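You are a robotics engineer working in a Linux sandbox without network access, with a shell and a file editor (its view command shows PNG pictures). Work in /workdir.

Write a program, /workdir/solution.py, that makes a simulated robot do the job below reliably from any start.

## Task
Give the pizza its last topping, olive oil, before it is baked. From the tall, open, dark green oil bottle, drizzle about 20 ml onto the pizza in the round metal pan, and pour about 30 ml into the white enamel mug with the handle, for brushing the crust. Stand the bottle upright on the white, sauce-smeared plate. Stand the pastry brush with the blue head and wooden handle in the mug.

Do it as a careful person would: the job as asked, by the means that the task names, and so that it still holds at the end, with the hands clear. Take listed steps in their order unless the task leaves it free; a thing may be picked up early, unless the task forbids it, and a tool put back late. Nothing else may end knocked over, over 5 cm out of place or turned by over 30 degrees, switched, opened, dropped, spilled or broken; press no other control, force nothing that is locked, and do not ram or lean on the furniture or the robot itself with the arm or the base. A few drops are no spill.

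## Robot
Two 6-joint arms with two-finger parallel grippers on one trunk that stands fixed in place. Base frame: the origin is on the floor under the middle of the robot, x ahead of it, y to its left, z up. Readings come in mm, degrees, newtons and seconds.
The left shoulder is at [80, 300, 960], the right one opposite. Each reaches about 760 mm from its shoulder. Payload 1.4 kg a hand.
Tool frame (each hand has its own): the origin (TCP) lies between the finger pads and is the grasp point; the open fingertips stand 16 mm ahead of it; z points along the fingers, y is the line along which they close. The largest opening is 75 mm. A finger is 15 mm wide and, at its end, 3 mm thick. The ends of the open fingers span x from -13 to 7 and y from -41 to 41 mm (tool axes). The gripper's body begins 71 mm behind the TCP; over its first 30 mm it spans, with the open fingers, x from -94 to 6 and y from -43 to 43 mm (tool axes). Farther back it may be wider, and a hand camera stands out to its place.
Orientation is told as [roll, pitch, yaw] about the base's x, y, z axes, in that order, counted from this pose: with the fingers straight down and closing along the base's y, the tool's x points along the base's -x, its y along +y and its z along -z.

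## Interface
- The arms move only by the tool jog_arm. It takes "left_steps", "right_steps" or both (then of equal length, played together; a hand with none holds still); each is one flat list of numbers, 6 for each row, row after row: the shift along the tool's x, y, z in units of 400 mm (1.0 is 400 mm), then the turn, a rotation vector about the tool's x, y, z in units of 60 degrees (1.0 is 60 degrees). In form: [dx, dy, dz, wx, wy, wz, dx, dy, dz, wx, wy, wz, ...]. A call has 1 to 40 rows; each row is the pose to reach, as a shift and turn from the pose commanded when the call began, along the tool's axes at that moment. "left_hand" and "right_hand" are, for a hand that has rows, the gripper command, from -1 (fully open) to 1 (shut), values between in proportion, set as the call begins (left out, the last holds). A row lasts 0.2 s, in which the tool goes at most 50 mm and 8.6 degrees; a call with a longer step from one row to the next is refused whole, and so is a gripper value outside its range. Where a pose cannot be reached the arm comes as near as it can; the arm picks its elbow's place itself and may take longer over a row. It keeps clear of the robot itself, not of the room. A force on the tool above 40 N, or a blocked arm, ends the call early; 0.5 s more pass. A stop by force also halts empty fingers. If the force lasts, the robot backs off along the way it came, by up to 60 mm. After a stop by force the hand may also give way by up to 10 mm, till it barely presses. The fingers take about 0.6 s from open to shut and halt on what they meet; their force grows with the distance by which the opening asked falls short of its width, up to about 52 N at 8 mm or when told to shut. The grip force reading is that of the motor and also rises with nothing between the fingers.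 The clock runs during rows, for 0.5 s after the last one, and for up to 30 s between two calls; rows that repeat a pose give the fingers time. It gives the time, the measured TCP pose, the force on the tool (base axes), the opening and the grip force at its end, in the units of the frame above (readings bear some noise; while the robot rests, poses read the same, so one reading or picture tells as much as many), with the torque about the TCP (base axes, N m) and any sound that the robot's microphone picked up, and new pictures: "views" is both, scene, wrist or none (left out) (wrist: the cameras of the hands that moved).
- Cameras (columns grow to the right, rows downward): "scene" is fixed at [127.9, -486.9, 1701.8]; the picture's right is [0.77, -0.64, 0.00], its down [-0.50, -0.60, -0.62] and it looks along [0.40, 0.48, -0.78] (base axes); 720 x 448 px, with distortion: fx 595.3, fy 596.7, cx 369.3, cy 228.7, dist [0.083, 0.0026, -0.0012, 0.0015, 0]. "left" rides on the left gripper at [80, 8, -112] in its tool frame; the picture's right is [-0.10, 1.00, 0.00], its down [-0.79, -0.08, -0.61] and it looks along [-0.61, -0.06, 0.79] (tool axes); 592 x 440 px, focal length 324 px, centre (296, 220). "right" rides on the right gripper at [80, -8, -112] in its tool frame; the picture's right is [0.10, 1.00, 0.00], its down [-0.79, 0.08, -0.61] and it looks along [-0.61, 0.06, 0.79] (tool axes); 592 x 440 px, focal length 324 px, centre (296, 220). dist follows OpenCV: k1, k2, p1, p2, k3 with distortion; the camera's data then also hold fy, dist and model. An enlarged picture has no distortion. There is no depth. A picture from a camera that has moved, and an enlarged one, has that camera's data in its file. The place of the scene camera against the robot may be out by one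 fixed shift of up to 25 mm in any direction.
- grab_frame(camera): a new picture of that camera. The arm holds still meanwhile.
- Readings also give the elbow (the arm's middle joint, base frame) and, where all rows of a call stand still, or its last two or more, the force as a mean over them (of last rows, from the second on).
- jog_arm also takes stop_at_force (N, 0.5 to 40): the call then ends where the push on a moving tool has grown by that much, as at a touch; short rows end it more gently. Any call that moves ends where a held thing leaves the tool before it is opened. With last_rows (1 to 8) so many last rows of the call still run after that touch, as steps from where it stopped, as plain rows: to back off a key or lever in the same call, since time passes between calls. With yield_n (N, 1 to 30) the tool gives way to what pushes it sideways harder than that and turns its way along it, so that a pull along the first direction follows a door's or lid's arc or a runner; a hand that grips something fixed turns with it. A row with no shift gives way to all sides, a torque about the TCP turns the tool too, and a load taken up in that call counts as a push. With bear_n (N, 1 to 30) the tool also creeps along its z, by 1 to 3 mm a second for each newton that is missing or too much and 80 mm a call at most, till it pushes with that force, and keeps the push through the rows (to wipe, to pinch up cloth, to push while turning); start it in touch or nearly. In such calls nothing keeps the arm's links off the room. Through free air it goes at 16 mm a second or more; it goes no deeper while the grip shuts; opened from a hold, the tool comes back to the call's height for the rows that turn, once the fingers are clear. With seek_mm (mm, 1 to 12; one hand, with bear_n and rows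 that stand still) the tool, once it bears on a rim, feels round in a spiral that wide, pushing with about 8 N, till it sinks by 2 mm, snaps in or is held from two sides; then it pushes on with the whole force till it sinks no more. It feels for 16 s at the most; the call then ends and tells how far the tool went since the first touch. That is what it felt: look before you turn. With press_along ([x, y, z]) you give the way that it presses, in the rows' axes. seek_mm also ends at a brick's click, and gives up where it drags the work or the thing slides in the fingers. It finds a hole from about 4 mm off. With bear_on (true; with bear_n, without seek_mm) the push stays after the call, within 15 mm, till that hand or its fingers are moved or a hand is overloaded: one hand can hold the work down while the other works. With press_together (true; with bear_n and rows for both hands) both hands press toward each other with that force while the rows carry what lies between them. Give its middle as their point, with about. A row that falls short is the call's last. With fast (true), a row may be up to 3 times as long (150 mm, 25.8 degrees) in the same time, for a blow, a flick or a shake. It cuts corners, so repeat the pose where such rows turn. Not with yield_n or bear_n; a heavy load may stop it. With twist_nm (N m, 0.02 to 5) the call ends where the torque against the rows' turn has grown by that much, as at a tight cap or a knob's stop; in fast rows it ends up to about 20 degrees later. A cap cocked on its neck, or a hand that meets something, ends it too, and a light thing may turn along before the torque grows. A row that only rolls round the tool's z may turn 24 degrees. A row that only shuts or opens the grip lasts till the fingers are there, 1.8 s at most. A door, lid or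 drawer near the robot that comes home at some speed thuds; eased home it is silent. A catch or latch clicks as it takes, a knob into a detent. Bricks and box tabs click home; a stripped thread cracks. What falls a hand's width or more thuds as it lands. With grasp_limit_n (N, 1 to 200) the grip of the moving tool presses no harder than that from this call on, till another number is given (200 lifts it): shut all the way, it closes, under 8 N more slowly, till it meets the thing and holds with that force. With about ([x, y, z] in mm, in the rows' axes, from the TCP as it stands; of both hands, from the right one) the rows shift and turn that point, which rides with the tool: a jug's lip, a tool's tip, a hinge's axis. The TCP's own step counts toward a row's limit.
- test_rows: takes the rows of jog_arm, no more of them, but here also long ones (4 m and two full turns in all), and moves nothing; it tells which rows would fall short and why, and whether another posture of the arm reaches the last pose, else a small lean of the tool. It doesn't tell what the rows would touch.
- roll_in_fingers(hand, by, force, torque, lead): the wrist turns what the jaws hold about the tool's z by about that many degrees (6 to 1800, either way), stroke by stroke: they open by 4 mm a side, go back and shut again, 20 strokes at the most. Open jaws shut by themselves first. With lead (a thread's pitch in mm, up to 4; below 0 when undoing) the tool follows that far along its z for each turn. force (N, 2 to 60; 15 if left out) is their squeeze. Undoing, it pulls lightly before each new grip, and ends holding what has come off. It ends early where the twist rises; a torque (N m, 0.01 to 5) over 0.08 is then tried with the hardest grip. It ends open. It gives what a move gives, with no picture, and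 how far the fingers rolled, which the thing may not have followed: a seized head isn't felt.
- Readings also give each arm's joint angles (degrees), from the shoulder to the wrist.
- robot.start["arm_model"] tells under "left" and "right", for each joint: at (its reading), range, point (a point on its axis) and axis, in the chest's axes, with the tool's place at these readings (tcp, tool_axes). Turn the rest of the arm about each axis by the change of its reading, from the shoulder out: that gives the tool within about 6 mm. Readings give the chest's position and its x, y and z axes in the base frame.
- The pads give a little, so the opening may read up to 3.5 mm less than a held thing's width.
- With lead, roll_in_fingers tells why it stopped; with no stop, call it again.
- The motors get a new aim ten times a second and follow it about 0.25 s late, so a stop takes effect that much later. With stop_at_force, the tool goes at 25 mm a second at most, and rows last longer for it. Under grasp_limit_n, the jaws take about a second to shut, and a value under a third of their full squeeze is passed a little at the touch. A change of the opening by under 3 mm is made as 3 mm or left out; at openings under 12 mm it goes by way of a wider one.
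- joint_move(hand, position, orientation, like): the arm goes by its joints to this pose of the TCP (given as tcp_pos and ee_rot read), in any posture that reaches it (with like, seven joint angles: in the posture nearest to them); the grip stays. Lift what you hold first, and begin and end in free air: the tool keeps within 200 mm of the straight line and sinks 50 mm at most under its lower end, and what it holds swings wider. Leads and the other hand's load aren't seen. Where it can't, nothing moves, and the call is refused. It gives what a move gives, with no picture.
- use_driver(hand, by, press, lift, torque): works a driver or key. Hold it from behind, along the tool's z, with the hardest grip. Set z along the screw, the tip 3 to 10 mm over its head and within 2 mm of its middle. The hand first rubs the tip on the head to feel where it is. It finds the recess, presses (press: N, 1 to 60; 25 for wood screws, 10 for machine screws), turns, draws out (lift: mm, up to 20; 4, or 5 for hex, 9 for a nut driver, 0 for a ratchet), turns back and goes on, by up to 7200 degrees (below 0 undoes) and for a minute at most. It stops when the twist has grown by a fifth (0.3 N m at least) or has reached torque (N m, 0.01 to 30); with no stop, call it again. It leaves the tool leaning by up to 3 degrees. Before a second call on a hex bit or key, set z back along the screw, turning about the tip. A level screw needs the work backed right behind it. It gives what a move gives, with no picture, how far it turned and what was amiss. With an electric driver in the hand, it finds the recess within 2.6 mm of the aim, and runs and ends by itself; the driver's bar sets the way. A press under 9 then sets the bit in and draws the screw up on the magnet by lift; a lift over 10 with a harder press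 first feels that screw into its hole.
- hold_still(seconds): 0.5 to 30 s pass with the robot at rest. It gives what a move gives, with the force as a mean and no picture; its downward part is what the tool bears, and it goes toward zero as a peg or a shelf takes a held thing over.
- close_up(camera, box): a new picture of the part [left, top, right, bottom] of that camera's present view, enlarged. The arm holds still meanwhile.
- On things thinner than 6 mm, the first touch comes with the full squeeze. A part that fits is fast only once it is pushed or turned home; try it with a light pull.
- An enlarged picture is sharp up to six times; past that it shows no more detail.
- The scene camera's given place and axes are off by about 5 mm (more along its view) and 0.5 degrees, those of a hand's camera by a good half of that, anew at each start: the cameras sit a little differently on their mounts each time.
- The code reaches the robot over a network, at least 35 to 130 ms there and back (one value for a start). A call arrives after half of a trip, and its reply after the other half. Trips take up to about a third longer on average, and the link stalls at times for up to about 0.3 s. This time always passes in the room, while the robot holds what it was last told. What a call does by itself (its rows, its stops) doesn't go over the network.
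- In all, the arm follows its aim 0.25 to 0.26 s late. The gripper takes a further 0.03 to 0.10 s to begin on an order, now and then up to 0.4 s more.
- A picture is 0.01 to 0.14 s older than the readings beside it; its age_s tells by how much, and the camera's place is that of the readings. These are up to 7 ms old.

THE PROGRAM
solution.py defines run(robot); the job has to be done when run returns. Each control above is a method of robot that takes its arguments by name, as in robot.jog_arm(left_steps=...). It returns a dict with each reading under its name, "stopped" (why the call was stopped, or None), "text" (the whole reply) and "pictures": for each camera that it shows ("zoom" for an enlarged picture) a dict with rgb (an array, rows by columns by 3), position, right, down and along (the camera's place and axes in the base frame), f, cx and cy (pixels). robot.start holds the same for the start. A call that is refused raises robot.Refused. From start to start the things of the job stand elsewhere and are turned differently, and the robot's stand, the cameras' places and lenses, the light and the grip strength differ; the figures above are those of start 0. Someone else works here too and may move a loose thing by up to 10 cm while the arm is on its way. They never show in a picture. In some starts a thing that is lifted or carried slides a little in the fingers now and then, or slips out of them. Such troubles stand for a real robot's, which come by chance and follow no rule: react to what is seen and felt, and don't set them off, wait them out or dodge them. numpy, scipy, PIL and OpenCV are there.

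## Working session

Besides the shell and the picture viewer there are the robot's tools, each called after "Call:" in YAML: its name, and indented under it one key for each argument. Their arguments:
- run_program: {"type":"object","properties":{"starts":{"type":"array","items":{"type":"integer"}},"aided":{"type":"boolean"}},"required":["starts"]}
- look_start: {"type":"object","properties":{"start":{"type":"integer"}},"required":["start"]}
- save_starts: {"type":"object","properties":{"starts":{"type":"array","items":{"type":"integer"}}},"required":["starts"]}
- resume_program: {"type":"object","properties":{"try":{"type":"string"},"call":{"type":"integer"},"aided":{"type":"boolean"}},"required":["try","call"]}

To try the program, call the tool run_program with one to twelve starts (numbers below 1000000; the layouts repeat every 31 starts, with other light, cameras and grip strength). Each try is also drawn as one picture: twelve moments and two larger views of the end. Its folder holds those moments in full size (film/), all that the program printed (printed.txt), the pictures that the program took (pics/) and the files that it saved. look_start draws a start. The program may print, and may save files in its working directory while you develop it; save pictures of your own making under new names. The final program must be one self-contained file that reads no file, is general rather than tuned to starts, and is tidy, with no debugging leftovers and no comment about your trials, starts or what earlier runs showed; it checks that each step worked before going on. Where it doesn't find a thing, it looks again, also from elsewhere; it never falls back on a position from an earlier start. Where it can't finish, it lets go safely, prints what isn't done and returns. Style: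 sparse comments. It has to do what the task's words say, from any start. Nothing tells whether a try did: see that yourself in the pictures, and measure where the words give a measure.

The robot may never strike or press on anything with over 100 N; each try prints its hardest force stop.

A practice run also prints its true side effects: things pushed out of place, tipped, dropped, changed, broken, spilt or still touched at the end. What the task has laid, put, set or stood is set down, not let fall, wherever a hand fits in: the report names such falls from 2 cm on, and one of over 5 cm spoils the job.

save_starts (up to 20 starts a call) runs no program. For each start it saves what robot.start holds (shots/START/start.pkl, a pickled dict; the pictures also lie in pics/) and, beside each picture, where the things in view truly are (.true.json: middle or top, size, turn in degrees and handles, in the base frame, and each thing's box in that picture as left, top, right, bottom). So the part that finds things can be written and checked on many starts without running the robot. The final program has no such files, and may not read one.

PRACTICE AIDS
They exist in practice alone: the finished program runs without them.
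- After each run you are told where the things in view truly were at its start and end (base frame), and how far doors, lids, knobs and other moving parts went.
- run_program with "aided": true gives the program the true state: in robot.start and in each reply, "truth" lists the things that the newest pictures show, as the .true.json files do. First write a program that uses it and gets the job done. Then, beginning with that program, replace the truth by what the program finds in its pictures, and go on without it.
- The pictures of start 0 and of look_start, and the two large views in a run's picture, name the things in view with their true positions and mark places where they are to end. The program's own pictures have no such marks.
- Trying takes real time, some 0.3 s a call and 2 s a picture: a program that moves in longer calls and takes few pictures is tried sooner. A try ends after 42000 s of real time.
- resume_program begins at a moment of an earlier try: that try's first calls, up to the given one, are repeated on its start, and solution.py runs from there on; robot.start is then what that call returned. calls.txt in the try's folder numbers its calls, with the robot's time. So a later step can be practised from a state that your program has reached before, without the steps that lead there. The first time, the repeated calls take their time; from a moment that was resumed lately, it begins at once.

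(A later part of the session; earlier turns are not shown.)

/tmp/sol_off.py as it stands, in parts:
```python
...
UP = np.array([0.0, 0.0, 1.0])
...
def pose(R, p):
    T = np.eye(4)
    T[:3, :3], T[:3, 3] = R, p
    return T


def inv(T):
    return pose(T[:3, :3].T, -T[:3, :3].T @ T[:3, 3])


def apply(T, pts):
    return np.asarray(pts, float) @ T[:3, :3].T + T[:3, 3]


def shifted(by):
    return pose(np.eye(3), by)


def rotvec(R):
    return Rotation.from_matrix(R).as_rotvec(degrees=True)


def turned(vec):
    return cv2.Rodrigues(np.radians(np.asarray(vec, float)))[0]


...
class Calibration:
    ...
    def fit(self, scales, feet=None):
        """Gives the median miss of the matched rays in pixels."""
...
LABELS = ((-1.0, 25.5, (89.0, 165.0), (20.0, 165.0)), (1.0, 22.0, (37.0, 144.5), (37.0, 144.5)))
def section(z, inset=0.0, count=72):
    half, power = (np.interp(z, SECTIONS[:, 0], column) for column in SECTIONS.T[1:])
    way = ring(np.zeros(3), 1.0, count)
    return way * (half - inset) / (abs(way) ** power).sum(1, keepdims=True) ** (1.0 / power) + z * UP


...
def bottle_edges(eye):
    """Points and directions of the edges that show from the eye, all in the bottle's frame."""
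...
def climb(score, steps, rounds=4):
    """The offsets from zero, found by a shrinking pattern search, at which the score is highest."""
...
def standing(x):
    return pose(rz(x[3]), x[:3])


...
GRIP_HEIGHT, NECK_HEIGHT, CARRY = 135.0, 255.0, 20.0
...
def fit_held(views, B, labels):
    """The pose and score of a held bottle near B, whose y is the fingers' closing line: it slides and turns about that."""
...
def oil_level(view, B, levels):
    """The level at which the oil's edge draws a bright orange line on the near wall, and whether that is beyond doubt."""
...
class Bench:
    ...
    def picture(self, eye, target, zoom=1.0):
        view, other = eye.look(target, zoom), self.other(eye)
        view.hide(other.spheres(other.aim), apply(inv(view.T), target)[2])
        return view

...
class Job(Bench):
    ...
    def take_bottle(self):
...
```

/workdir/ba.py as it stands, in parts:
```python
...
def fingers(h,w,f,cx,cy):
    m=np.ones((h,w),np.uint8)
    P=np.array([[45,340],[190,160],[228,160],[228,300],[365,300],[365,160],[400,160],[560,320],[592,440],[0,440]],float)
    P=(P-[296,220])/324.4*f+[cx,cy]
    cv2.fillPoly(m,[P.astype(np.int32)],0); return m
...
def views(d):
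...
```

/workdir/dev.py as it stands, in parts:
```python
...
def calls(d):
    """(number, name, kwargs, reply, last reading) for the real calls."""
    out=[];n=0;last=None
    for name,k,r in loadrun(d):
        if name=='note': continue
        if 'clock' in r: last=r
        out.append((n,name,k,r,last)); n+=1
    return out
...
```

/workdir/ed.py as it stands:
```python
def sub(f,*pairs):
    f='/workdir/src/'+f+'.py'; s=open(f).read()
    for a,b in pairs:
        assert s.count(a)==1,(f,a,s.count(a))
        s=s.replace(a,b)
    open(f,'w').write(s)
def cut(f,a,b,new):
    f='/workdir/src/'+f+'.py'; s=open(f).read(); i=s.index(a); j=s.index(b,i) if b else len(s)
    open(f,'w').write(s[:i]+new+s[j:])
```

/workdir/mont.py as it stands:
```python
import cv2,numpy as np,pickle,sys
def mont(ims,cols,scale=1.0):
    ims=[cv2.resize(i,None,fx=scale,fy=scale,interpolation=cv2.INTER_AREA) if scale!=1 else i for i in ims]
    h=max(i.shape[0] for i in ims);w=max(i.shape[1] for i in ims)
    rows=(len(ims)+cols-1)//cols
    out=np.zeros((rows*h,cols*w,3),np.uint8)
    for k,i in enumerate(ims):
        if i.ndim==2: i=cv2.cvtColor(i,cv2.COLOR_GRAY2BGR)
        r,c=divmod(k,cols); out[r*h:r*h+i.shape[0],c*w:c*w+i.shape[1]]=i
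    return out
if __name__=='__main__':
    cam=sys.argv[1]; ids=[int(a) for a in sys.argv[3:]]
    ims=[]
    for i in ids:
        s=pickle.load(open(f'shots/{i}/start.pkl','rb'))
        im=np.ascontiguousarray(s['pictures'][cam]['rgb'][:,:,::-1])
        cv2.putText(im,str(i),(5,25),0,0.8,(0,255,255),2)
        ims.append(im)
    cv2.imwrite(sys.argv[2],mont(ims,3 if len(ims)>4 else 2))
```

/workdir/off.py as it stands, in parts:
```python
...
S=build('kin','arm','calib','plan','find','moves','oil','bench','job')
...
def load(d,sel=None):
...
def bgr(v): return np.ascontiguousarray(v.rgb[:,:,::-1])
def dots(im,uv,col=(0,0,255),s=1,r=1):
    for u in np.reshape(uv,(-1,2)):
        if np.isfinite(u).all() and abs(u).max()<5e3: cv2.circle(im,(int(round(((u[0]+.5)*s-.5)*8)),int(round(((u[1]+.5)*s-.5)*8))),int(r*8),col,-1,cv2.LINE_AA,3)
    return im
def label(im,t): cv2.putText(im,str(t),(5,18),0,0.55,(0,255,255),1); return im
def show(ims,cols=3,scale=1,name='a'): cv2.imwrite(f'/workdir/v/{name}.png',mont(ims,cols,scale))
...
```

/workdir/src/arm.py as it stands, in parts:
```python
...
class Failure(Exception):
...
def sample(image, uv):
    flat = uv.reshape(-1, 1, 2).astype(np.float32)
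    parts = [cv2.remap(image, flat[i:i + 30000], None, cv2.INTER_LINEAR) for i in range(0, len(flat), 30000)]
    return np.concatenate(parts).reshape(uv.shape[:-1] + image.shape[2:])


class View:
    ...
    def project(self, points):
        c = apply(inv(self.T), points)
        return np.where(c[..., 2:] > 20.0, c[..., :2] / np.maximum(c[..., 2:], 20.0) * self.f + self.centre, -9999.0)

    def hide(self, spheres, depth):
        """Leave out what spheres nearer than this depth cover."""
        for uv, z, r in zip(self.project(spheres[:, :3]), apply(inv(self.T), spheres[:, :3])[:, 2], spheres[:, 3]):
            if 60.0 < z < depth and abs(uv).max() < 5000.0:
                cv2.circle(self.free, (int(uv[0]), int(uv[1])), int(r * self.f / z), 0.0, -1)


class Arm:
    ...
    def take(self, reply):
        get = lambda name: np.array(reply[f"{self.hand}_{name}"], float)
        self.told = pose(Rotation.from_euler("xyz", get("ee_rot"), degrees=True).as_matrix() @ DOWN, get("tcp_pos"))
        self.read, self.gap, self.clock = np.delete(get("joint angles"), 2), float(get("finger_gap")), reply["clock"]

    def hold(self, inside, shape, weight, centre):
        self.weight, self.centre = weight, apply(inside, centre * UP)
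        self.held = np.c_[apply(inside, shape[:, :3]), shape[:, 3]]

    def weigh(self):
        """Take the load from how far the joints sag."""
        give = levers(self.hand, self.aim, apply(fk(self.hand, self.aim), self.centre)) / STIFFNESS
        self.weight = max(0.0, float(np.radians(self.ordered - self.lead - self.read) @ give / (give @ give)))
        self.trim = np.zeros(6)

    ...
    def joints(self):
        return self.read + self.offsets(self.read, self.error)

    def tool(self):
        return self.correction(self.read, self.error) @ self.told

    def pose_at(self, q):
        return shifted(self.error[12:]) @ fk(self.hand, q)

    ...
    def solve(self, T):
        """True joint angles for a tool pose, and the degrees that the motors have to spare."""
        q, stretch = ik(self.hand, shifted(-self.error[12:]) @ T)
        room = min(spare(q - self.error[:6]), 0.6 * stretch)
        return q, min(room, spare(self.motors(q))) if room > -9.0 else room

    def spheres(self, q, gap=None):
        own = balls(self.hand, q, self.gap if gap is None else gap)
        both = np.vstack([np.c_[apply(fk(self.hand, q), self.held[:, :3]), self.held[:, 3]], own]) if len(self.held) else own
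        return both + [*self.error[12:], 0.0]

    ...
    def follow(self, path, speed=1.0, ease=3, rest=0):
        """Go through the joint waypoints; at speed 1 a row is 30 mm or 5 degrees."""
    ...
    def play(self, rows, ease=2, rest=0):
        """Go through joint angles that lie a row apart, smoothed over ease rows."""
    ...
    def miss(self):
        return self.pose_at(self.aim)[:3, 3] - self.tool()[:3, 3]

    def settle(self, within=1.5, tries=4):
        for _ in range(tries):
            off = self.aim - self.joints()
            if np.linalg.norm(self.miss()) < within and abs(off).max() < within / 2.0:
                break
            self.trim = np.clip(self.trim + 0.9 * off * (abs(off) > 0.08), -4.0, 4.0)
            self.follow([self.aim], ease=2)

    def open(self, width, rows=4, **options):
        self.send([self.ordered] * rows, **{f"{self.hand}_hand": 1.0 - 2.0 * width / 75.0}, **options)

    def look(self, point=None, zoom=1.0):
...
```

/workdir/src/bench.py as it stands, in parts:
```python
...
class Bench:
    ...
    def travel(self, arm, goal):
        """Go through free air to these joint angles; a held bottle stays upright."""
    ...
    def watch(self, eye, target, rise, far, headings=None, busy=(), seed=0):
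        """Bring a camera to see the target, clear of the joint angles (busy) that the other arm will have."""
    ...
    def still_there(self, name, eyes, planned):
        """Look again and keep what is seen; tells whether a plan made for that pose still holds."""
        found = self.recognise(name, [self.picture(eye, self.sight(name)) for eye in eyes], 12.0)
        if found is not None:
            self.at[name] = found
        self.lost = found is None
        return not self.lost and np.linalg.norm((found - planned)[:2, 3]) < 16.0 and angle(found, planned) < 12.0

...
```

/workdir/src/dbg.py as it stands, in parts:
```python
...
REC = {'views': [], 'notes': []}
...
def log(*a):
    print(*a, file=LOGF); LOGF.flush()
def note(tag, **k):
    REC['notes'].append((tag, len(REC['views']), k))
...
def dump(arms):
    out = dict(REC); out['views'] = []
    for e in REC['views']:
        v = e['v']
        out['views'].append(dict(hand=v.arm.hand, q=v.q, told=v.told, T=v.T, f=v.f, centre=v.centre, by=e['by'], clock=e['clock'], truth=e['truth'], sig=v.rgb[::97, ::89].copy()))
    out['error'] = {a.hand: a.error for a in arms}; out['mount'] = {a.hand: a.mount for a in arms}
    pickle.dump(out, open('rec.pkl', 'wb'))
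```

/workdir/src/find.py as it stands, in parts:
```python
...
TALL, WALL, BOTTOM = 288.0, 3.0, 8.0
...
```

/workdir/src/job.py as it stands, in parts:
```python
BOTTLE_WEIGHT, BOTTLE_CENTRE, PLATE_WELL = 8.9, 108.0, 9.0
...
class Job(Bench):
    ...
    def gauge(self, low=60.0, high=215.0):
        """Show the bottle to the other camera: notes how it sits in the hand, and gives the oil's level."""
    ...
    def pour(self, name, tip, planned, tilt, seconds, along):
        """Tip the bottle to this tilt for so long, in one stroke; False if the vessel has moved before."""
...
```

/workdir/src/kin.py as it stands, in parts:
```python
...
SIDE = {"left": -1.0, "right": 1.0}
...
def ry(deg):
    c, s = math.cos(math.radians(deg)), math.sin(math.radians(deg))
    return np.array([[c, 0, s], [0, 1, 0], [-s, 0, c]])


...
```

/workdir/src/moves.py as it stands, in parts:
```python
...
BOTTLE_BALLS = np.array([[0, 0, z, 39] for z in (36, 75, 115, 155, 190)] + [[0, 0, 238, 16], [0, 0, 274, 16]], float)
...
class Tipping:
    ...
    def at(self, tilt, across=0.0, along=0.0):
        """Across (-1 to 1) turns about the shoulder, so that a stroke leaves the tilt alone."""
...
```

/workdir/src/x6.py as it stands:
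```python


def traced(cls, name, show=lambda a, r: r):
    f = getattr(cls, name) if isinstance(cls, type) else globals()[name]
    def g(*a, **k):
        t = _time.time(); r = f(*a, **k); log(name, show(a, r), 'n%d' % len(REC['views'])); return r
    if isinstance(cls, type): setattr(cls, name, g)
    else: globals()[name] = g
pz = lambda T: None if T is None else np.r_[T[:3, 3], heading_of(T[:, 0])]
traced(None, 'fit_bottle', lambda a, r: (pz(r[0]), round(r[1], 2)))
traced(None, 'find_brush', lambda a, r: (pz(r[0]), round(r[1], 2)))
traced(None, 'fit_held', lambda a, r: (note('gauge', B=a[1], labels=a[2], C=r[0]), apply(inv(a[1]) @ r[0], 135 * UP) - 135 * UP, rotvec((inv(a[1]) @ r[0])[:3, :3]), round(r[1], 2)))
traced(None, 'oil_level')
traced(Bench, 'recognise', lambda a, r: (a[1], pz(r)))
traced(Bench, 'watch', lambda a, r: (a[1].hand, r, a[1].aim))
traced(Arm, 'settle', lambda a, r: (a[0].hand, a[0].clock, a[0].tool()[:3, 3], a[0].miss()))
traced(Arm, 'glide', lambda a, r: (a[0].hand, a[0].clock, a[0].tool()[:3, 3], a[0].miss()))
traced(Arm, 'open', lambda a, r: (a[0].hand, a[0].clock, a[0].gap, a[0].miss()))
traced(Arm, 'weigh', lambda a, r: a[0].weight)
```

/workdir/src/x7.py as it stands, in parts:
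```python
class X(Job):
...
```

Call:
run_program:
  starts: [0,1,19,20]
  aided: true

```text
start 0: the program ran to its end; ended at 157 s after 79 calls; force stops 0; side effects: olive oil is still touched; picture: runs/012_start0/film.png
truly, at the start (base frame, mm): olive oil bottle middle [521.0, -288.0, 884.0], turned -53.0 degrees; pizza pan middle [691.0, 57.0, 763.0], turned 90.0 degrees; enamel mug middle [405.0, -54.0, 780.0], turned -98.0 degrees; side plate middle [682.0, -250.0, 750.0], turned -179.0 degrees; pastry brush middle [547.0, 371.0, 746.0], turned -113.0 degrees; mug top [407.0, -39.0, 744.0], turned -98.0 degrees; large glass bowl middle [440.0, 580.0, 779.0], turned 90.0 degrees; garlic slice middle [546.0, 111.0, 755.0], turned 90.0 degrees; green pepper strip middle [596.0, 165.0, 761.0], turned 90.0 degrees; red pepper strip middle [587.0, 139.0, 756.0], turned 90.0 degrees; red pepper strip middle [557.0, 92.0, 756.0], turned 90.0 degrees; green pepper strip middle [580.0, 86.0, 759.0], turned 90.0 degrees; green pepper strip middle [553.0, 46.0, 757.0], turned 90.0 degrees
truly, at the end (base frame, mm): olive oil bottle middle [470.0, 7.0, 1019.0], turned -23.0 degrees; pizza pan middle [691.0, 57.0, 763.0], turned 90.0 degrees; enamel mug middle [405.0, -54.0, 780.0], turned -98.0 degrees; side plate middle [682.0, -250.0, 750.0], turned -179.0 degrees; pastry brush middle [547.0, 371.0, 746.0], turned -113.0 degrees; green pepper strip middle [553.0, 46.0, 757.0], turned 90.0 degrees; green pepper strip middle [566.0, 2.0, 757.0], turned 90.0 degrees; onion sliver middle [576.0, 18.0, 755.0], turned 90.0 degrees; red pepper strip middle [589.0, 43.0, 757.0], turned 90.0 degrees; green pepper strip middle [601.0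, 16.0, 757.0], turned 90.0 degrees; green pepper strip middle [616.0, 4.0, 762.0], turned 73.0 degrees; red pepper strip middle [604.0, -36.0, 756.0], turned 90.0 degrees; onion sliver middle [603.0, -56.0, 758.0], turned 89.0 degrees; green pepper strip middle [623.0, -4.0, 759.0], turned 90.0 degrees; green pepper strip middle [612.0, 73.0, 760.0], turned 90.0 degrees; onion sliver middle [617.0, 59.0, 758.0], turned 90.0 degrees
FAIL cannot see the oil's level

start 1: the program ran to its end; ended at 155 s after 71 calls; force stops 0; side effects: olive oil is still touched; picture: runs/012_start1/film.png
truly, at the start (base frame, mm): olive oil bottle middle [457.0, -52.0, 884.0], turned 106.0 degrees; pizza pan middle [741.0, 107.0, 763.0], turned 90.0 degrees; enamel mug middle [470.0, 81.0, 780.0], turned -162.0 degrees; side plate middle [710.0, -215.0, 750.0], turned 98.0 degrees; pastry brush middle [607.0, 471.0, 746.0], turned 161.0 degrees; onion sliver middle [617.0, 1.0, 767.0], turned 90.0 degrees; garlic slice middle [596.0, 161.0, 755.0], turned 90.0 degrees; red pepper strip middle [607.0, 142.0, 756.0], turned 90.0 degrees; onion sliver middle [653.0, -6.0, 758.0], turned 89.0 degrees; green pepper strip middle [603.0, 96.0, 757.0], turned 90.0 degrees; red pepper strip middle [683.0, -20.0, 756.0], turned 90.0 degrees; red pepper strip middle [637.0, 189.0, 756.0], turned 90.0 degrees; red pepper strip middle [654.0, 14.0, 756.0], turned 90.0 degrees; green pepper strip middle [630.0, 136.0, 759.0], turned 90.0 degrees; green pepper strip middle [646.0, 215.0, 761.0], turned 90.0 degrees; rolling pin middle [800.0, -410.0, 761.0], turned 180.0 degrees
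truly, at the end (base frame, mm): olive oil bottle middle [483.0, 5.0, 993.0], turned 159.0 degrees; pizza pan middle [741.0, 107.0, 763.0], turned 90.0 degrees; enamel mug middle [470.0, 81.0, 780.0], turned -162.0 degrees; side plate middle [710.0, -215.0, 750.0], turned 98.0 degrees; pastry brush middle [607.0, 471.0, 746.0], turned 161.0 degrees; onion sliver middle [617.0, 1.0, 767.0], turned 90.0 degrees; green pepper strip middle [616.0, 52.0, 757.0], turned 90.0 degrees; green pepper strip middle [603.0, 96.0, 757.0], turned 90.0 degrees; onion sliver middle [626.0, 68.0, 755.0], turned 90.0 degrees; onion sliver middle [653.0, -6.0, 758.0], turned 89.0 degrees; red pepper strip middle [654.0, 14.0, 756.0], turned 90.0 degrees; green pepper strip middle [651.0, 66.0, 757.0], turned 90.0 degrees; red pepper strip middle [639.0, 93.0, 757.0], turned 90.0 degrees; green pepper strip middle [666.0, 54.0, 762.0], turned 73.0 degrees; red pepper strip middle [607.0, 142.0, 756.0], turned 90.0 degrees; green pepper strip middle [673.0, 46.0, 759.0], turned 90.0 degrees
FAIL cannot see the oil's level

start 19: the program ran to its end; ended at 201 s after 96 calls; force stops 0; side effects: olive oil is still touched; picture: runs/012_start19/film.png
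truly, at the start (base frame, mm): olive oil bottle middle [489.0, -184.0, 884.0], turned -11.0 degrees; pizza pan middle [691.0, 57.0, 763.0], turned 90.0 degrees; enamel mug middle [380.0, 61.0, 780.0], turned -119.0 degrees; side plate middle [663.0, -269.0, 750.0], turned 103.0 degrees; pastry brush middle [602.0, 355.0, 746.0], turned -165.0 degrees; mug top [387.0, 74.0, 744.0], turned -119.0 degrees; red pepper strip middle [557.0, 93.0, 756.0], turned 90.0 degrees; green pepper strip middle [553.0, 46.0, 757.0], turned 90.0 degrees; red pepper strip middle [587.0, 140.0, 756.0], turned 90.0 degrees; green pepper strip middle [580.0, 86.0, 759.0], turned 90.0 degrees; green pepper strip middle [596.0, 165.0, 761.0], turned 90.0 degrees; red pepper strip middle [592.0, 113.0, 756.0], turned 90.0 degrees; green pepper strip middle [596.0, 92.0, 756.0], turned 90.0 degrees; green pepper strip middle [566.0, 3.0, 757.0], turned 90.0 degrees; onion sliver middle [576.0, 18.0, 755.0], turned 90.0 degrees; red pepper strip middle [589.0, 44.0, 757.0], turned 90.0 degrees
truly, at the end (base frame, mm): olive oil bottle middle [495.0, 4.0, 1018.0], turned 67.0 degrees; pizza pan middle [691.0, 57.0, 763.0], turned 90.0 degrees; enamel mug middle [380.0, 61.0, 780.0], turned -119.0 degrees; side plate middle [663.0, -269.0, 750.0], turned 103.0 degrees; pastry brush middle [602.0, 355.0, 746.0], turned -165.0 degrees; green pepper strip middle [566.0, 3.0, 757.0], turned 90.0 degrees; green pepper strip middle [553.0, 46.0, 757.0], turned 90.0 degrees; green pepper strip middle [601.0, 16.0, 757.0], turned 90.0 degrees; red pepper strip middle [589.0, 44.0, 757.0], turned 90.0 degrees; red pepper strip middle [557.0, 93.0, 756.0], turned 90.0 degrees; green pepper strip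 middle [616.0, 4.0, 762.0], turned 73.0 degrees; green pepper strip middle [580.0, 86.0, 759.0], turned 90.0 degrees; red pepper strip middle [604.0, -36.0, 756.0], turned 90.0 degrees; green pepper strip middle [623.0, -4.0, 759.0], turned 90.0 degrees; green pepper strip middle [612.0, 73.0, 760.0], turned 90.0 degrees; onion sliver middle [633.0, -35.0, 758.0], turned 89.0 degrees
FAIL cannot see the oil's level

start 20: the program ran to its end; ended at 293 s after 133 calls; force stops 0; side effects: olive oil is still touched; picture: runs/012_start20/film.png
truly, at the start (base frame, mm): olive oil bottle middle [402.0, -282.0, 884.0], turned 74.0 degrees; pizza pan middle [691.0, 57.0, 763.0], turned 90.0 degrees; enamel mug middle [403.0, 117.0, 780.0], turned 16.0 degrees; side plate middle [686.0, -261.0, 750.0], turned 0.0 degrees; pastry brush middle [487.0, 338.0, 746.0], turned 28.0 degrees; garlic slice middle [546.0, 111.0, 755.0], turned 90.0 degrees; green pepper strip middle [553.0, 46.0, 757.0], turned 90.0 degrees; red pepper strip middle [557.0, 93.0, 756.0], turned 90.0 degrees; green pepper strip middle [580.0, 86.0, 759.0], turned 90.0 degrees; green pepper strip middle [566.0, 3.0, 757.0], turned 90.0 degrees; red pepper strip middle [587.0, 140.0, 756.0], turned 90.0 degrees; red pepper strip middle [592.0, 113.0, 756.0], turned 90.0 degrees; onion sliver middle [567.0, -49.0, 767.0], turned 90.0 degrees; red pepper strip middle [589.0, 44.0, 757.0], turned 90.0 degrees; green pepper strip middle [596.0, 92.0, 756.0], turned 90.0 degrees; green pepper strip middle [596.0, 165.0, 761.0], turned 90.0 degrees
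truly, at the end (base frame, mm): olive oil bottle middle [482.0, 1.0, 1053.0], turned 65.0 degrees; pizza pan middle [691.0, 57.0, 763.0], turned 90.0 degrees; enamel mug middle [403.0, 117.0, 780.0], turned 16.0 degrees; side plate middle [686.0, -261.0, 750.0], turned 0.0 degrees; pastry brush middle [487.0, 338.0, 746.0], turned 28.0 degrees; onion sliver middle [567.0, -49.0, 767.0], turned 90.0 degrees; green pepper strip middle [566.0, 3.0, 757.0], turned 90.0 degrees; green pepper strip middle [553.0, 46.0, 757.0], turned 90.0 degrees; green pepper strip middle [601.0, 16.0, 757.0], turned 90.0 degrees; red pepper strip middle [589.0, 44.0, 757.0], turned 90.0 degrees; red pepper strip middle [557.0, 93.0, 756.0], turned 90.0 degrees; green pepper strip middle [616.0, 4.0, 762.0], turned 73.0 degrees; red pepper strip middle [604.0, -36.0, 756.0], turned 90.0 degrees; green pepper strip middle [580.0, 86.0, 759.0], turned 90.0 degrees; green pepper strip middle [623.0, -4.0, 759.0], turned 90.0 degrees; garlic slice middle [546.0, 111.0, 755.0], turned 90.0 degrees
FAIL cannot see the oil's level
```

```bash
cd /workdir; for s in 0 1 19 20; do echo == $s; grep -E "fit_held|oil_level|PASS|probe|weigh" runs/012_start$s/log.txt | sed 's/np.float64//;s/array//g;s/np.//' | cut -c1-150; done
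cat > t35.py <<'E'
from off import *
ims=[]
for d in sys.argv[1:]:
    d,*sel=d.split(':'); rec,A,V=load(d)
    G=[(n,k) for t,n,k in rec['notes'] if t=='gauge']
    for i in [int(x) for x in sel]:
        n,k=G[i]; v=V[n-1]; C=k['C']@k['labels']; im=bgr(v)
        P,_=S.bottle_edges(S.apply(S.inv(C),v.T[:3,3])); dots(im,v.project(S.apply(C,P)),r=1.1)
        l,c=S.oil_level(v,C,np.arange(60,215,.2)); dots(im,v.project(S.apply(C,S.section(l,3,24))),(255,255,0),r=1.2)
        ims.append(label(im,'%s %d %.1f %s'%(d,i,l,c)))
show(ims,3,1)
E
python t35.py 0:0:1 1:0 19:0:1 20:-3
```

```text
== 0
weigh 9.457611812664437 n24
fit_held (None, ([ -2.8,  -4.4, -18. ]), ([ 0.4, -0.6, -0.4]), (0.28)) n26
oil_level (141.74482661135855, False_) n26
fit_held (None, ([  0.8,  -1.8, -16.9]), ([0.2, 2.2, 0.4]), (0.35)) n28
oil_level (115.44860241885229, False_) n28
fit_held (None, ([ -0.6,  -3.5, -26.6]), ([ 0.3, -1.8,  0.4]), (0.42)) n30
oil_level (124.1588405840096, False_) n30
== 1
weigh 8.903020405595809 n24
fit_held (None, ([-7. , -3. , -6.1]), ([ 0.1, -2.7,  0.6]), (0.26)) n26
oil_level (129.50156779926508, False_) n26
fit_held (None, ([6. , 1.3, 1.2]), ([0.4, 2.5, 0.4]), (0.36)) n28
oil_level (76.38042327376057, False_) n28
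fit_held (None, ([1. , 0. , 0.6]), ([0. , 0. , 2.1]), (0.39)) n30
oil_level (131.9334725668624, False_) n30
== 19
weigh 9.715590898360468 n24
fit_held (None, ([-5.5, -3. , -5.4]), ([0.1, 1. , 1.4]), (0.35)) n26
oil_level (109.95835574760792, False_) n26
fit_held (None, ([ 3.2, -2.3, -4.8]), ([-0.8,  0.8,  1.5]), (0.35)) n28
oil_level (175.0224380992131, True_) n28
weigh 8.933194974170338 n28
probe -0.68 [ 0.1 -0.  -8.2] [ 0.1  1.2  0.1 -1.3  0.3 -0.6] [673.8 -31.5 941.4]
fit_held (None, ([ -2.1,  -2.3, -20.4]), ([ 0.1, -0.6,  1.8]), (0.39)) n33
oil_level (150.60621810280617, False_) n33
fit_held (None, ([ 1.8, -3. ,  4.5]), ([-0.3,  0.6,  1.8]), (0.37)) n35
oil_level (191.3332776391149, False_) n35
fit_held (None, ([ 5.6,  0.2, -0.5]), ([-0.6,  1.5,  1.9]), (0.4)) n37
oil_level (152.60672999230556, False_) n37
== 20
weigh 8.289609160821644 n22
weigh 8.931574298209497 n28
fit_held (None, ([ 2.8, -3.2, -5.3]), ([-0.2,  2.4,  1.7]), (0.39)) n30
oil_level (126.92619250839246, True_) n30
weigh 7.577862779706854 n30
probe -1.09 [ 1.8 -0.3 -5.8] [ 0.2  1.2 -0.4 -1.2  1.  -0.8] [663.3 -26.5 919.5]
fit_held (None, ([ -4.2,  -3. , -39.1]), ([ 0.4, -0. ,  0.6]), (0.4)) n35
oil_level (154.675109326051, True_) n35
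PASS pan True spin -60 V 357.7 onset 85.48 over -1.0 T 1.0 late -1.09 -> -83.5
probe 0.04 [ 1.   0.3 -7.5] [ 0.   0.7  0.6 -1.8  0.2  0. ] [686.8 -14.6 911.9]
fit_held (None, ([  1. ,  -2.1, -20.1]), ([0.3, 0. , 1.2]), (0.42)) n40
oil_level (132.7080368563949, False_) n40
fit_held (None, ([-0.5, -5.3, -9.6]), ([-0.3, -0.6,  0.7]), (0.32)) n42
oil_level (130.62830222215638, False_) n42
fit_held (None, ([ 1.7, -4.7, 20. ]), ([-0.4,  3.9,  1.4]), (0.37)) n44
oil_level (166.77690946822378, False_) n44
```

View /workdir/v/a.png

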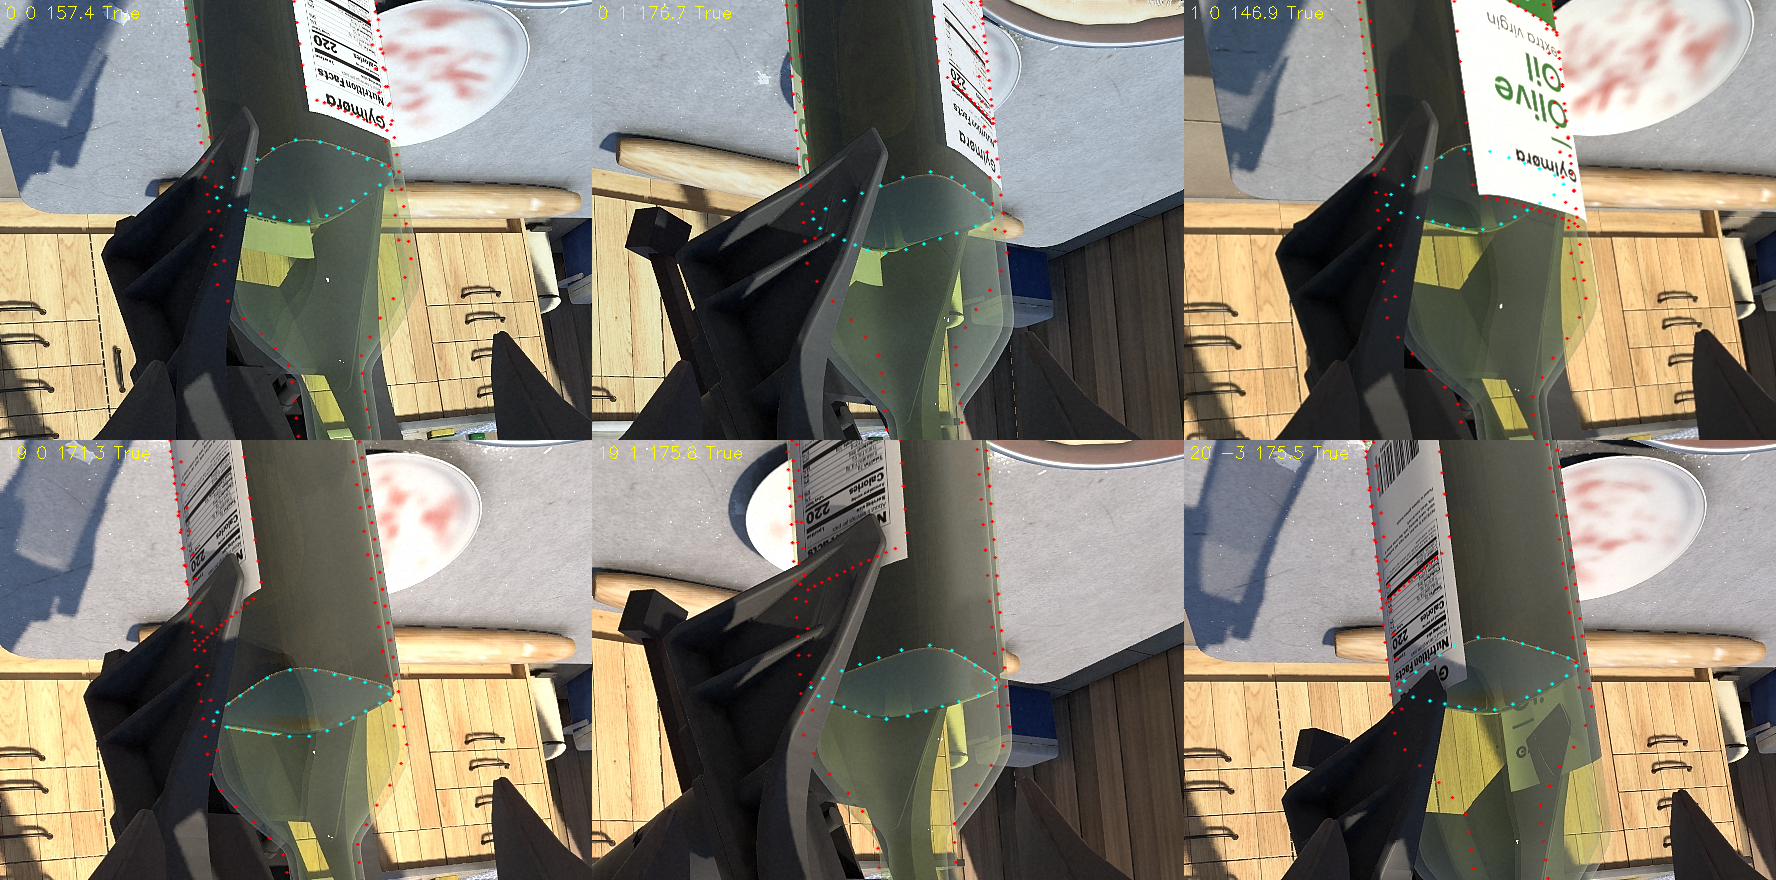

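```bash
cd /workdir; python - <<'E'
from ed import sub,cut
sub('bench',('''    def picture(self, eye, target, zoom=1.0):
        view, other = eye.look(target, zoom), self.other(eye)
        view.hide(other.spheres(other.aim), apply(inv(view.T), target)[2])
''','''    def picture(self, eye, target, zoom=1.0, of_load=False):
        """A view without the other arm and, unless that is what is looked at, its load."""
        view, other = eye.look(target, zoom), self.other(eye)
        view.hide(other.spheres(other.aim)[len(other.held) * of_load:], apply(inv(view.T), target)[2])
'''))
sub('job',('self.picture(eye, target, zoom) for zoom','self.picture(eye, target, zoom, True) for zoom'))
sub('x6',("note('gauge', B=a[1], labels=a[2], C=r[0]), ","note('gauge', B=a[1], labels=a[2], C=r[0], sp=JOB.holder.spheres(JOB.holder.aim)[len(JOB.holder.held):]) or ''") if 0 else ("note('gauge', B=a[1], labels=a[2], C=r[0]), ","note('gauge', B=a[1], labels=a[2], C=r[0], sp=REC['arm'].spheres(REC['arm'].aim)[7:]) or '', "))
sub('x7',("job.take_bottle(); ","job.take_bottle(); REC['arm'] = job.holder; "))
sub('dbg',("out = dict(REC); ","out = dict(REC); out.pop('arm', 0); "))
E
cat > t36.py <<'E'
from off import *
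ims=[]
for d in sys.argv[1:]:
    rec,A,V=load(d); a=A[1]; calls=rec['calls']
    pics=[i for i,c in enumerate(calls) if c[0] in('grab_frame','close_up')]
    for i,(n,k) in enumerate([(n,k) for t,n,k in rec['notes'] if t=='gauge']):
        if 'sp' in k: sp=k['sp']
        else:
            r=[c[2] for c in calls[:pics[n-1]] if c[0]=='jog_arm' and 'right_steps' in c[1]][-1]; a.take(r); sp=a.spheres(a.joints())
        B=k['B']; vs=V[n-2:n]
        for v in vs: v.hide(sp,S.apply(S.inv(v.T),S.apply(B,[0,0,145]))[2])
        C,s=S.fit_held(vs,B,k['labels']); D=S.inv(B)@C; v=vs[1]; C=C@k['labels']
        l,c=S.oil_level(v,C,np.arange(60,215,.2))
        print(d,i,S.apply(D,[0,0,135])-[0,0,135],S.rotvec(D[:3,:3]),'%.2f %.2f'%(s,l),c)
        im=(bgr(v)*(0.6+0.4*v.free[...,None])).astype(np.uint8)
        P,_=S.bottle_edges(S.apply(S.inv(C),v.T[:3,3])); dots(im,v.project(S.apply(C,P)),r=1.1); dots(im,v.project(S.apply(C,S.section(l,3,24))),(255,255,0),r=1.2)
        ims.append(label(im,'%s %d %.1f %s'%(d,i,l,c)))
pickle.dump(ims,open('/tmp/ims.pkl','wb'))
E
python t36.py 0 1 19 20
```

```text
0 0 [ -1.5  -4.5 -10.6] [-0.4  3.5 -0. ] 0.29 151.80 True
0 1 [ 2.2 -0.9  4.6] [-0.2  2.4  0.4] 0.34 155.88 True
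0 2 [ 0.7 -3.   6. ] [-0.2  0.2  0.8] 0.40 169.44 True
1 0 [-3.9 -2.2 -3.1] [0.1 0.5 1.9] 0.34 145.24 True
1 1 [ 5.  -0.5  0.7] [0.6 2.5 2.8] 0.39 145.78 True
1 2 [ 0.8 -0.3 -0.1] [-0.   0.7  2.2] 0.43 145.47 True
19 0 [-4.1 -2.3 -4.8] [0.  1.6 1.8] 0.37 170.99 True
19 1 [ 3.4 -2.7 -3.6] [0.1 1.6 1.4] 0.31 174.97 True
19 2 [-0.3 -1.1  6.1] [-0.2  0.1  1.7] 0.39 170.61 True
19 3 [ 1.9 -3.1  5.3] [0.2 0.4 1.8] 0.38 190.63 False
19 4 [ 6.3  0.6 -0.7] [-0.5  1.   1.9] 0.42 194.84 True
20 0 [ 3.4 -2.5 -7.2] [-0.3  2.5  1.7] 0.38 129.49 True
20 1 [ -4.2  -3.4 -12.2] [-0.2  1.4  0.8] 0.36 127.57 True
20 2 [ 1.3 -2.7  7.7] [0.4 0.7 1.1] 0.41 147.96 True
20 3 [ 2.1 -2.3 15.4] [-0.4  1.4  0.9] 0.36 162.10 True
20 4 [ 4.6 -1.9  3.8] [0.4 0.4 1.1] 0.35 183.16 False
```

```bash
cd /workdir; python - <<'E'
from ed import sub,cut
sub('find',('''            depth = lambda x: side * 31.0 * (1.0 - abs(x / 31.0) ** 4.8) ** (1 / 4.8)
            parts.append([[x, depth(x), z, 1, 0, 0]''','''            parts.append([[x, side * face_at(x), z, 1, 0, 0]'''),
('[[x, depth(x), z, 0, 0, 1]','[[x, side * face_at(x), z, 0, 0, 1]'),
('def shell(heights','''def face_at(x):
    return 31.0 * (1.0 - abs(x / 31.0) ** 4.8) ** (1 / 4.8)


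def shell(heights'''))
cut('oil','def fit_held','def oil_level','''class Print:
    """The label as it was first seen. By it the bottle is found again to a fraction of a millimetre."""

    def __init__(self, view, B):
        eye, self.parts = apply(inv(B), view.T[:3, 3]), {}
        for blur, step in zip(BLURS, (2.5, 1.3, 0.8)):
            points = np.array([[x, side * face_at(x), z] for side, half, _, (low, high) in LABELS if side * eye[1] > 0.0
                               for x in np.arange(1.0 - half, half, step) for z in np.arange(low, high + 2.0, step)])
            tone, free = self.detail(view, B, points, blur).T
            self.parts[blur] = points[free > 0.99], tone[free > 0.99]

    @staticmethod
    def detail(view, B, points, blur, shifts=0.0):
        if ("print", blur) not in view.fields:
            grey, pixels = view.log.mean(2), blur * view.f / np.linalg.norm(apply(B, 130.0 * UP) - view.T[:3, 3])
            tone = cv2.GaussianBlur(grey, (0, 0), pixels) - cv2.GaussianBlur(grey, (0, 0), 2.5 * pixels)
            view.fields["print", blur] = np.dstack([np.tanh(6.0 * tone), cv2.erode(view.free, np.ones((9, 9)))])
        return sample(view.fields["print", blur], view.project(apply(B, points) + shifts))

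    def score(self, views, B, blur, shifts=np.zeros((1, 3))):
        points, first = self.parts[blur]
        tone, free = np.moveaxis(self.detail(views[-1], B, points, blur, shifts[:, None]), -1, 0)
        return (tone * free) @ first / np.sqrt(((tone**2 * free).sum(1) + 1.0) * (free @ first**2 + 0.1 * first @ first))


def fit_held(score, views, B, labels, drop):
    """The pose and score of a held bottle near B, whose y is the fingers' closing line: it slides and turns about that."""
    moved = lambda x: B @ shifted(GRIP_HEIGHT * UP + x[:3]) @ pose(turned(x[3:]), np.zeros(3)) @ shifted(-GRIP_HEIGHT * UP)
    slides = np.array(list(itertools.product(range(-12, 13, 3), (-3, 0, 3), range(-drop, 10, 3))), float)
    starts = []
    for turn in np.arange(-12.0, 13.0, 3.0):
        values = score(views, moved(np.array([0, 0, 0, 0, turn, 0])) @ labels, BLURS[0], slides @ B[:3, :3].T)
        values -= 0.001 * np.linalg.norm(slides * [1, 3, 1], axis=1) + 0.002 * abs(turn)
        starts.append((values.max(), np.r_[slides[values.argmax()], 0.0, turn, 0.0]))
    fits = []
    for _, x in sorted(starts, key=lambda start: -start[0])[:2]:
        for blur in BLURS:
            def agreement(step):
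                y = x + step
                return score(views, moved(y) @ labels, blur)[0] - 0.004 * ((y[[1, 3, 5]] / [3.0, 0.7, 1.2]) ** 2).sum()
            step, value = climb(agreement, blur * np.array([1.0, 1.0, 1.0, 0.3, 0.5, 0.5]), 3)
            x = x + step
        fits.append((moved(x), value))
    return max(fits, key=lambda fit: fit[1])


''')
sub('oil',('MOUTH = 10.0\n','MOUTH = 10.0\nBLURS = (2.0, 0.9, 0.4)\n'))
E
cat > t36.py <<'E'
from off import *
ims=[]
for d in sys.argv[1:]:
    rec,A,V=load(d); a=A[1]; calls=rec['calls']; P=None
    pics=[i for i,c in enumerate(calls) if c[0] in('grab_frame','close_up')]
    for i,(n,k) in enumerate([(n,k) for t,n,k in rec['notes'] if t=='gauge']):
        if '011' in d: 
            n+=2; Bl=k['B']; z=k['tool'][:3,2]; q=round(np.degrees(np.arctan2(*(Bl[:3,:3].T@z)[[1,0]]))/90); face=S.standing([0,0,0,90*q]); k=dict(B=Bl@face,labels=S.inv(face))
        r=[c[2] for c in calls[:pics[n-1]] if c[0]=='jog_arm' and 'right_steps' in c[1]][-1]; a.take(r); sp=a.spheres(a.joints()); tool=a.tool()
        B=k['B'] if P is None else tool@seen; vs=V[n-2:n]
        for v in vs: v.hide(sp,S.apply(S.inv(v.T),S.apply(B,[0,0,145]))[2])
        t=time.time()
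        C,s=S.fit_held(P.score if P else S.bottle_score,vs,B,k['labels'],36 if P else 21); D=S.inv(B)@C; v=vs[1]; seen=S.inv(tool)@C; C=C@k['labels']
        P=P or S.Print(v,C)
        l,c=S.oil_level(v,C,np.arange(60,215,.2))
        print(d,i,S.apply(D,[0,0,135])-[0,0,135],S.rotvec(D[:3,:3]),'%.2f %.2f'%(s,l),c,'t%.1f'%(time.time()-t))
E
python t36.py 0 1 19 20 runs/011_start{0,1,19}
```

```text
0 0 [ -1.5  -4.5 -10.6] [-0.4  3.5 -0. ] 0.29 151.80 True t1.2
0 1 [-0.2  0.  -0.1] [-0.4 -0.3  0.7] 0.78 152.11 True t0.3
0 2 [ 0.5  0.6 -0. ] [0.  1.6 0. ] 0.85 150.76 True t0.4
1 0 [-3.9 -2.2 -3.1] [0.1 0.5 1.9] 0.34 145.24 True t1.5
1 1 [ 0.  -2.8 -4.9] [ 0.4 -0.9  0.5] 0.70 145.62 True t0.4
1 2 [0.4 2.5 0.3] [ 0.1 -0.4 -0.6] 0.86 145.90 True t0.5
19 0 [-3.7 -2.  -4.8] [-0.2  2.   1.7] 0.37 171.38 True t1.3
19 1 [ 0.1 -3.  -2.5] [ 0.1  0.5 -0.7] 0.75 171.88 True t0.4
19 2 [-0.1  3.   2. ] [-0.1 -0.4  0.5] 0.90 171.19 True t0.3
19 3 [ 1.6 -0.   0.5] [-0.4 -0.1 -0.1] 0.82 204.18 False t0.3
19 4 [ 0.5 -0.  -1. ] [ 0.8 -0.3  0.6] 0.83 211.89 False t0.3
20 0 [ 3.4 -2.5 -7.2] [-0.3  2.5  1.7] 0.38 129.49 True t1.4
20 1 [ -4.    0.1 -11.5] [ 0.4  1.  -0.8] 0.88 129.64 True t0.4
20 2 [ 0.1 -0.1  0. ] [ 0.1  0.1 -0.1] 0.86 129.52 True t0.4
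20 3 [ 1.  -1.9  0. ] [ 0.5  0.2 -0.2] 0.79 130.27 True t0.4
20 4 [-0.6  0.2 -0.6] [ 0.2 -0.7  0.6] 0.79 170.13 False t0.4
runs/011_start0 0 [ 2.3 -3.4 -5.7] [0.2 0.1 0.5] 0.29 152.76 True t1.3
runs/011_start0 1 [-3.  -0.2 -2.1] [-0.1 -0.1 -0.6] 0.91 112.30 True t0.3
runs/011_start0 2 [ 3.  -0.  -5.7] [ 0.1 -0.7 -0.3] 0.87 138.16 False t0.3
runs/011_start1 0 [-2.1 -4.1 -0.5] [ 0.  -0.8  2.3] 0.33 145.64 True t1.3
runs/011_start1 1 [ 0.2 -0.9  0.1] [-0.2 -0.1 -0.1] 0.94 102.42 True t0.5
runs/011_start1 2 [ 0.2  1.1 -0. ] [-0.3 -0.1 -0.4] 0.93 98.51 False t0.5
runs/011_start19 0 [-2.8 -3.   1. ] [-0.4 -0.1  2.3] 0.36 169.86 True t1.2
runs/011_start19 1 [-0.1 -0.1  0.3] [ 0.1 -0.1 -0.3] 0.93 121.66 True t0.3
runs/011_start19 2 [2.5 2.9 2. ] [-0.4 -0.2 -0.1] 0.91 81.41 True t0.3
```

```bash
cd /workdir; python - <<'E'
from ed import sub,cut
sub('oil',('def fit_held(score, views, B, labels, drop):','def fit_held(score, views, B, labels, drop, aside):'),
('''it slides and turns about that."""''','''it slides and turns about that.

    It is sought up to drop mm lower, and about aside mm along y."""'''),
('(-3, 0, 3), range(-drop','{0, 3 * (aside // 3), -3 * (aside // 3)}, range(-drop'),
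('slides * [1, 3, 1]','slides'),('/ [3.0, 0.7, 1.2]','/ [aside, 0.7, 1.2]'))
cut('job','    def gauge','    def tipping','''    def gauge(self, low=80.0, high=215.0):
        """Show the bottle to the other camera: notes how it sits in the hand, and gives the oil's level."""
        arm, eye, s = self.holder, self.other(self.holder), SIDE[self.holder.hand]
        B = standing([480.0, 0.0, self.table + 110.0, 65.0 * s])
        for turn, height in list(self.angles):
            q, target = arm.solve(B @ inv(self.inside))[0], apply(B, height * UP)
            if self.watch(eye, target, (25.0, 3.0), (260.0, 25.0), ([turn * s], 6.0), [q]):
                self.travel(arm, q)
                arm.settle()
                views = [self.picture(eye, target, zoom, True) for zoom in (1.0, 2.0)]
                if self.print:
                    found, score = fit_held(self.print.score, views, arm.tool() @ self.seen, self.labels, 36, 0.7)
                else:
                    found, score = fit_held(bottle_score, views, arm.tool() @ self.inside, self.labels, 21, 3.0)
                level = oil_level(views[1], found @ self.labels, np.arange(low, high, 0.2))
                if score > (0.45 if self.print else 0.2):
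                    self.refit(inv(arm.tool()) @ found)
                    if level is not None:
                        self.print = self.print or Print(views[1], found @ self.labels)
                        return level
            self.angles.append(self.angles.pop(0))
        raise Failure("cannot see the oil's level")

    def refit(self, seen):
        """Follow a slide of the bottle between the fingers."""
        middle, turn = GRIP_HEIGHT * UP, rotvec(self.inside[:3, :3].T @ seen[:3, :3])[1]
        self.seen, slide = seen, (apply(inv(self.inside) @ seen, middle) - middle) * [1, 0, 1]
        if np.linalg.norm(slide) > 3.0 or abs(turn) > 1.5:
            self.inside = self.inside @ pose(ry(turn), middle + slide) @ shifted(-middle)
            self.holder.hold(self.inside, BOTTLE_BALLS, self.holder.weight, BOTTLE_CENTRE)

''')
cut('job','    def pour','    def put_bottle','''    def pour(self, name, tip, planned, tilt, seconds, along):
        """Roll the wrist to this tilt for so long, in one stroke; False if the vessel has moved before."""
        arm, by = self.holder, self.at[name] @ inv(planned)
        joints = lambda tilt, across: arm.solve(by @ tip.at(tilt, across, along) @ inv(self.inside))[0]
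        tilt_of = lambda T: math.degrees(math.acos(T[2] @ self.inside[:, 2]))
        first, last, roll = joints(tilt, -1.0), joints(tilt, 1.0), np.eye(6)[5]
        roll /= tilt_of(arm.pose_at(first + roll)) - tilt_of(arm.pose_at(first))
        tilts, across = np.linspace(0.0, tilt - 20.0, 14), -1.0
        arm.follow([joints(t, across) for t in tilts] + [first - 9.0 * roll], speed=0.6, ease=5, rest=2)
        there = self.still_there(name, [self.other(arm)], planned)
        if there:
            late, across = tilt_of(arm.pose_at(arm.aim)) - tilt_of(arm.tool()), 1.0
            self.late = late; log('probe', '%.2f' % late, roll[5], arm.miss(), arm.aim - arm.joints(), apply(arm.tool() @ self.inside, TALL * UP))
            time = np.arange(0.2, seconds + 2.7, 0.2)
            turns = np.interp(time, [0.0, 0.8, 1.4, 1.4 + seconds, 2.2 + seconds], [-9.0, late - 2.5, late, late, -9.0])
            arm.play(first + np.outer(turns, roll) + np.outer(time / time[-1], last - first), rest=6)
        arm.follow([joints(t, across * t / tilts[-1]) for t in tilts[::-1]], speed=0.6)
        return there

''')
sub('job',('''        self.holder, self.inside, self.labels = None, None, None
''','''        self.holder, self.inside, self.labels = None, None, None
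        # Its pose in the tool as last seen, its label's print, and the headings and heights from which to look at it.
        self.seen, self.print, self.angles = None, None, [(108.0, 150.0), (122.0, 185.0), (96.0, 165.0), (130.0, 135.0)]
'''))
sub('oil',('''    return level, share.max() > max(0.12, 1.7 * share[apart > 2.5].max())''','''    return level if share.max() > max(0.12, 1.7 * share[apart > 2.5].max()) else None'''),
('on the near wall, and whether that is beyond doubt.','on the near wall; None if that is in doubt.'))
sub('x6',("B=a[1], labels=a[2]","B=a[2], labels=a[3]"),("apply(inv(a[1]) @ r[0], 135 * UP) - 135 * UP, rotvec((inv(a[1]) @ r[0])","apply(inv(a[2]) @ r[0], 135 * UP) - 135 * UP, rotvec((inv(a[2]) @ r[0])"))
cut('x7','class X','def run','')
sub('x7',('job = X(robot)','job = Job(robot)'),('; job.holder.weigh()',''),("V - W)); V = W","V - W)); job.holder.weight -= 0.009 * (V - W); V = W"))
E
./mk.sh kin.py arm.py calib.py plan.py find.py moves.py oil.py bench.py job.py dbg.py x6.py x7.py
cat > lg.sh <<'E'
#!/bin/bash
# lg.sh run pattern
for d in /workdir/runs/$1_start*; do echo == ${d##*/}; grep -E "$2" $d/log.txt | sed "s/np.float64//g;s/array//g;s/np\.//g;s/[()',]//g;s/  */ /g" | cut -c1-${3:-150}; done
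E
chmod +x lg.sh
```

```text
1655 ../solution.py
```

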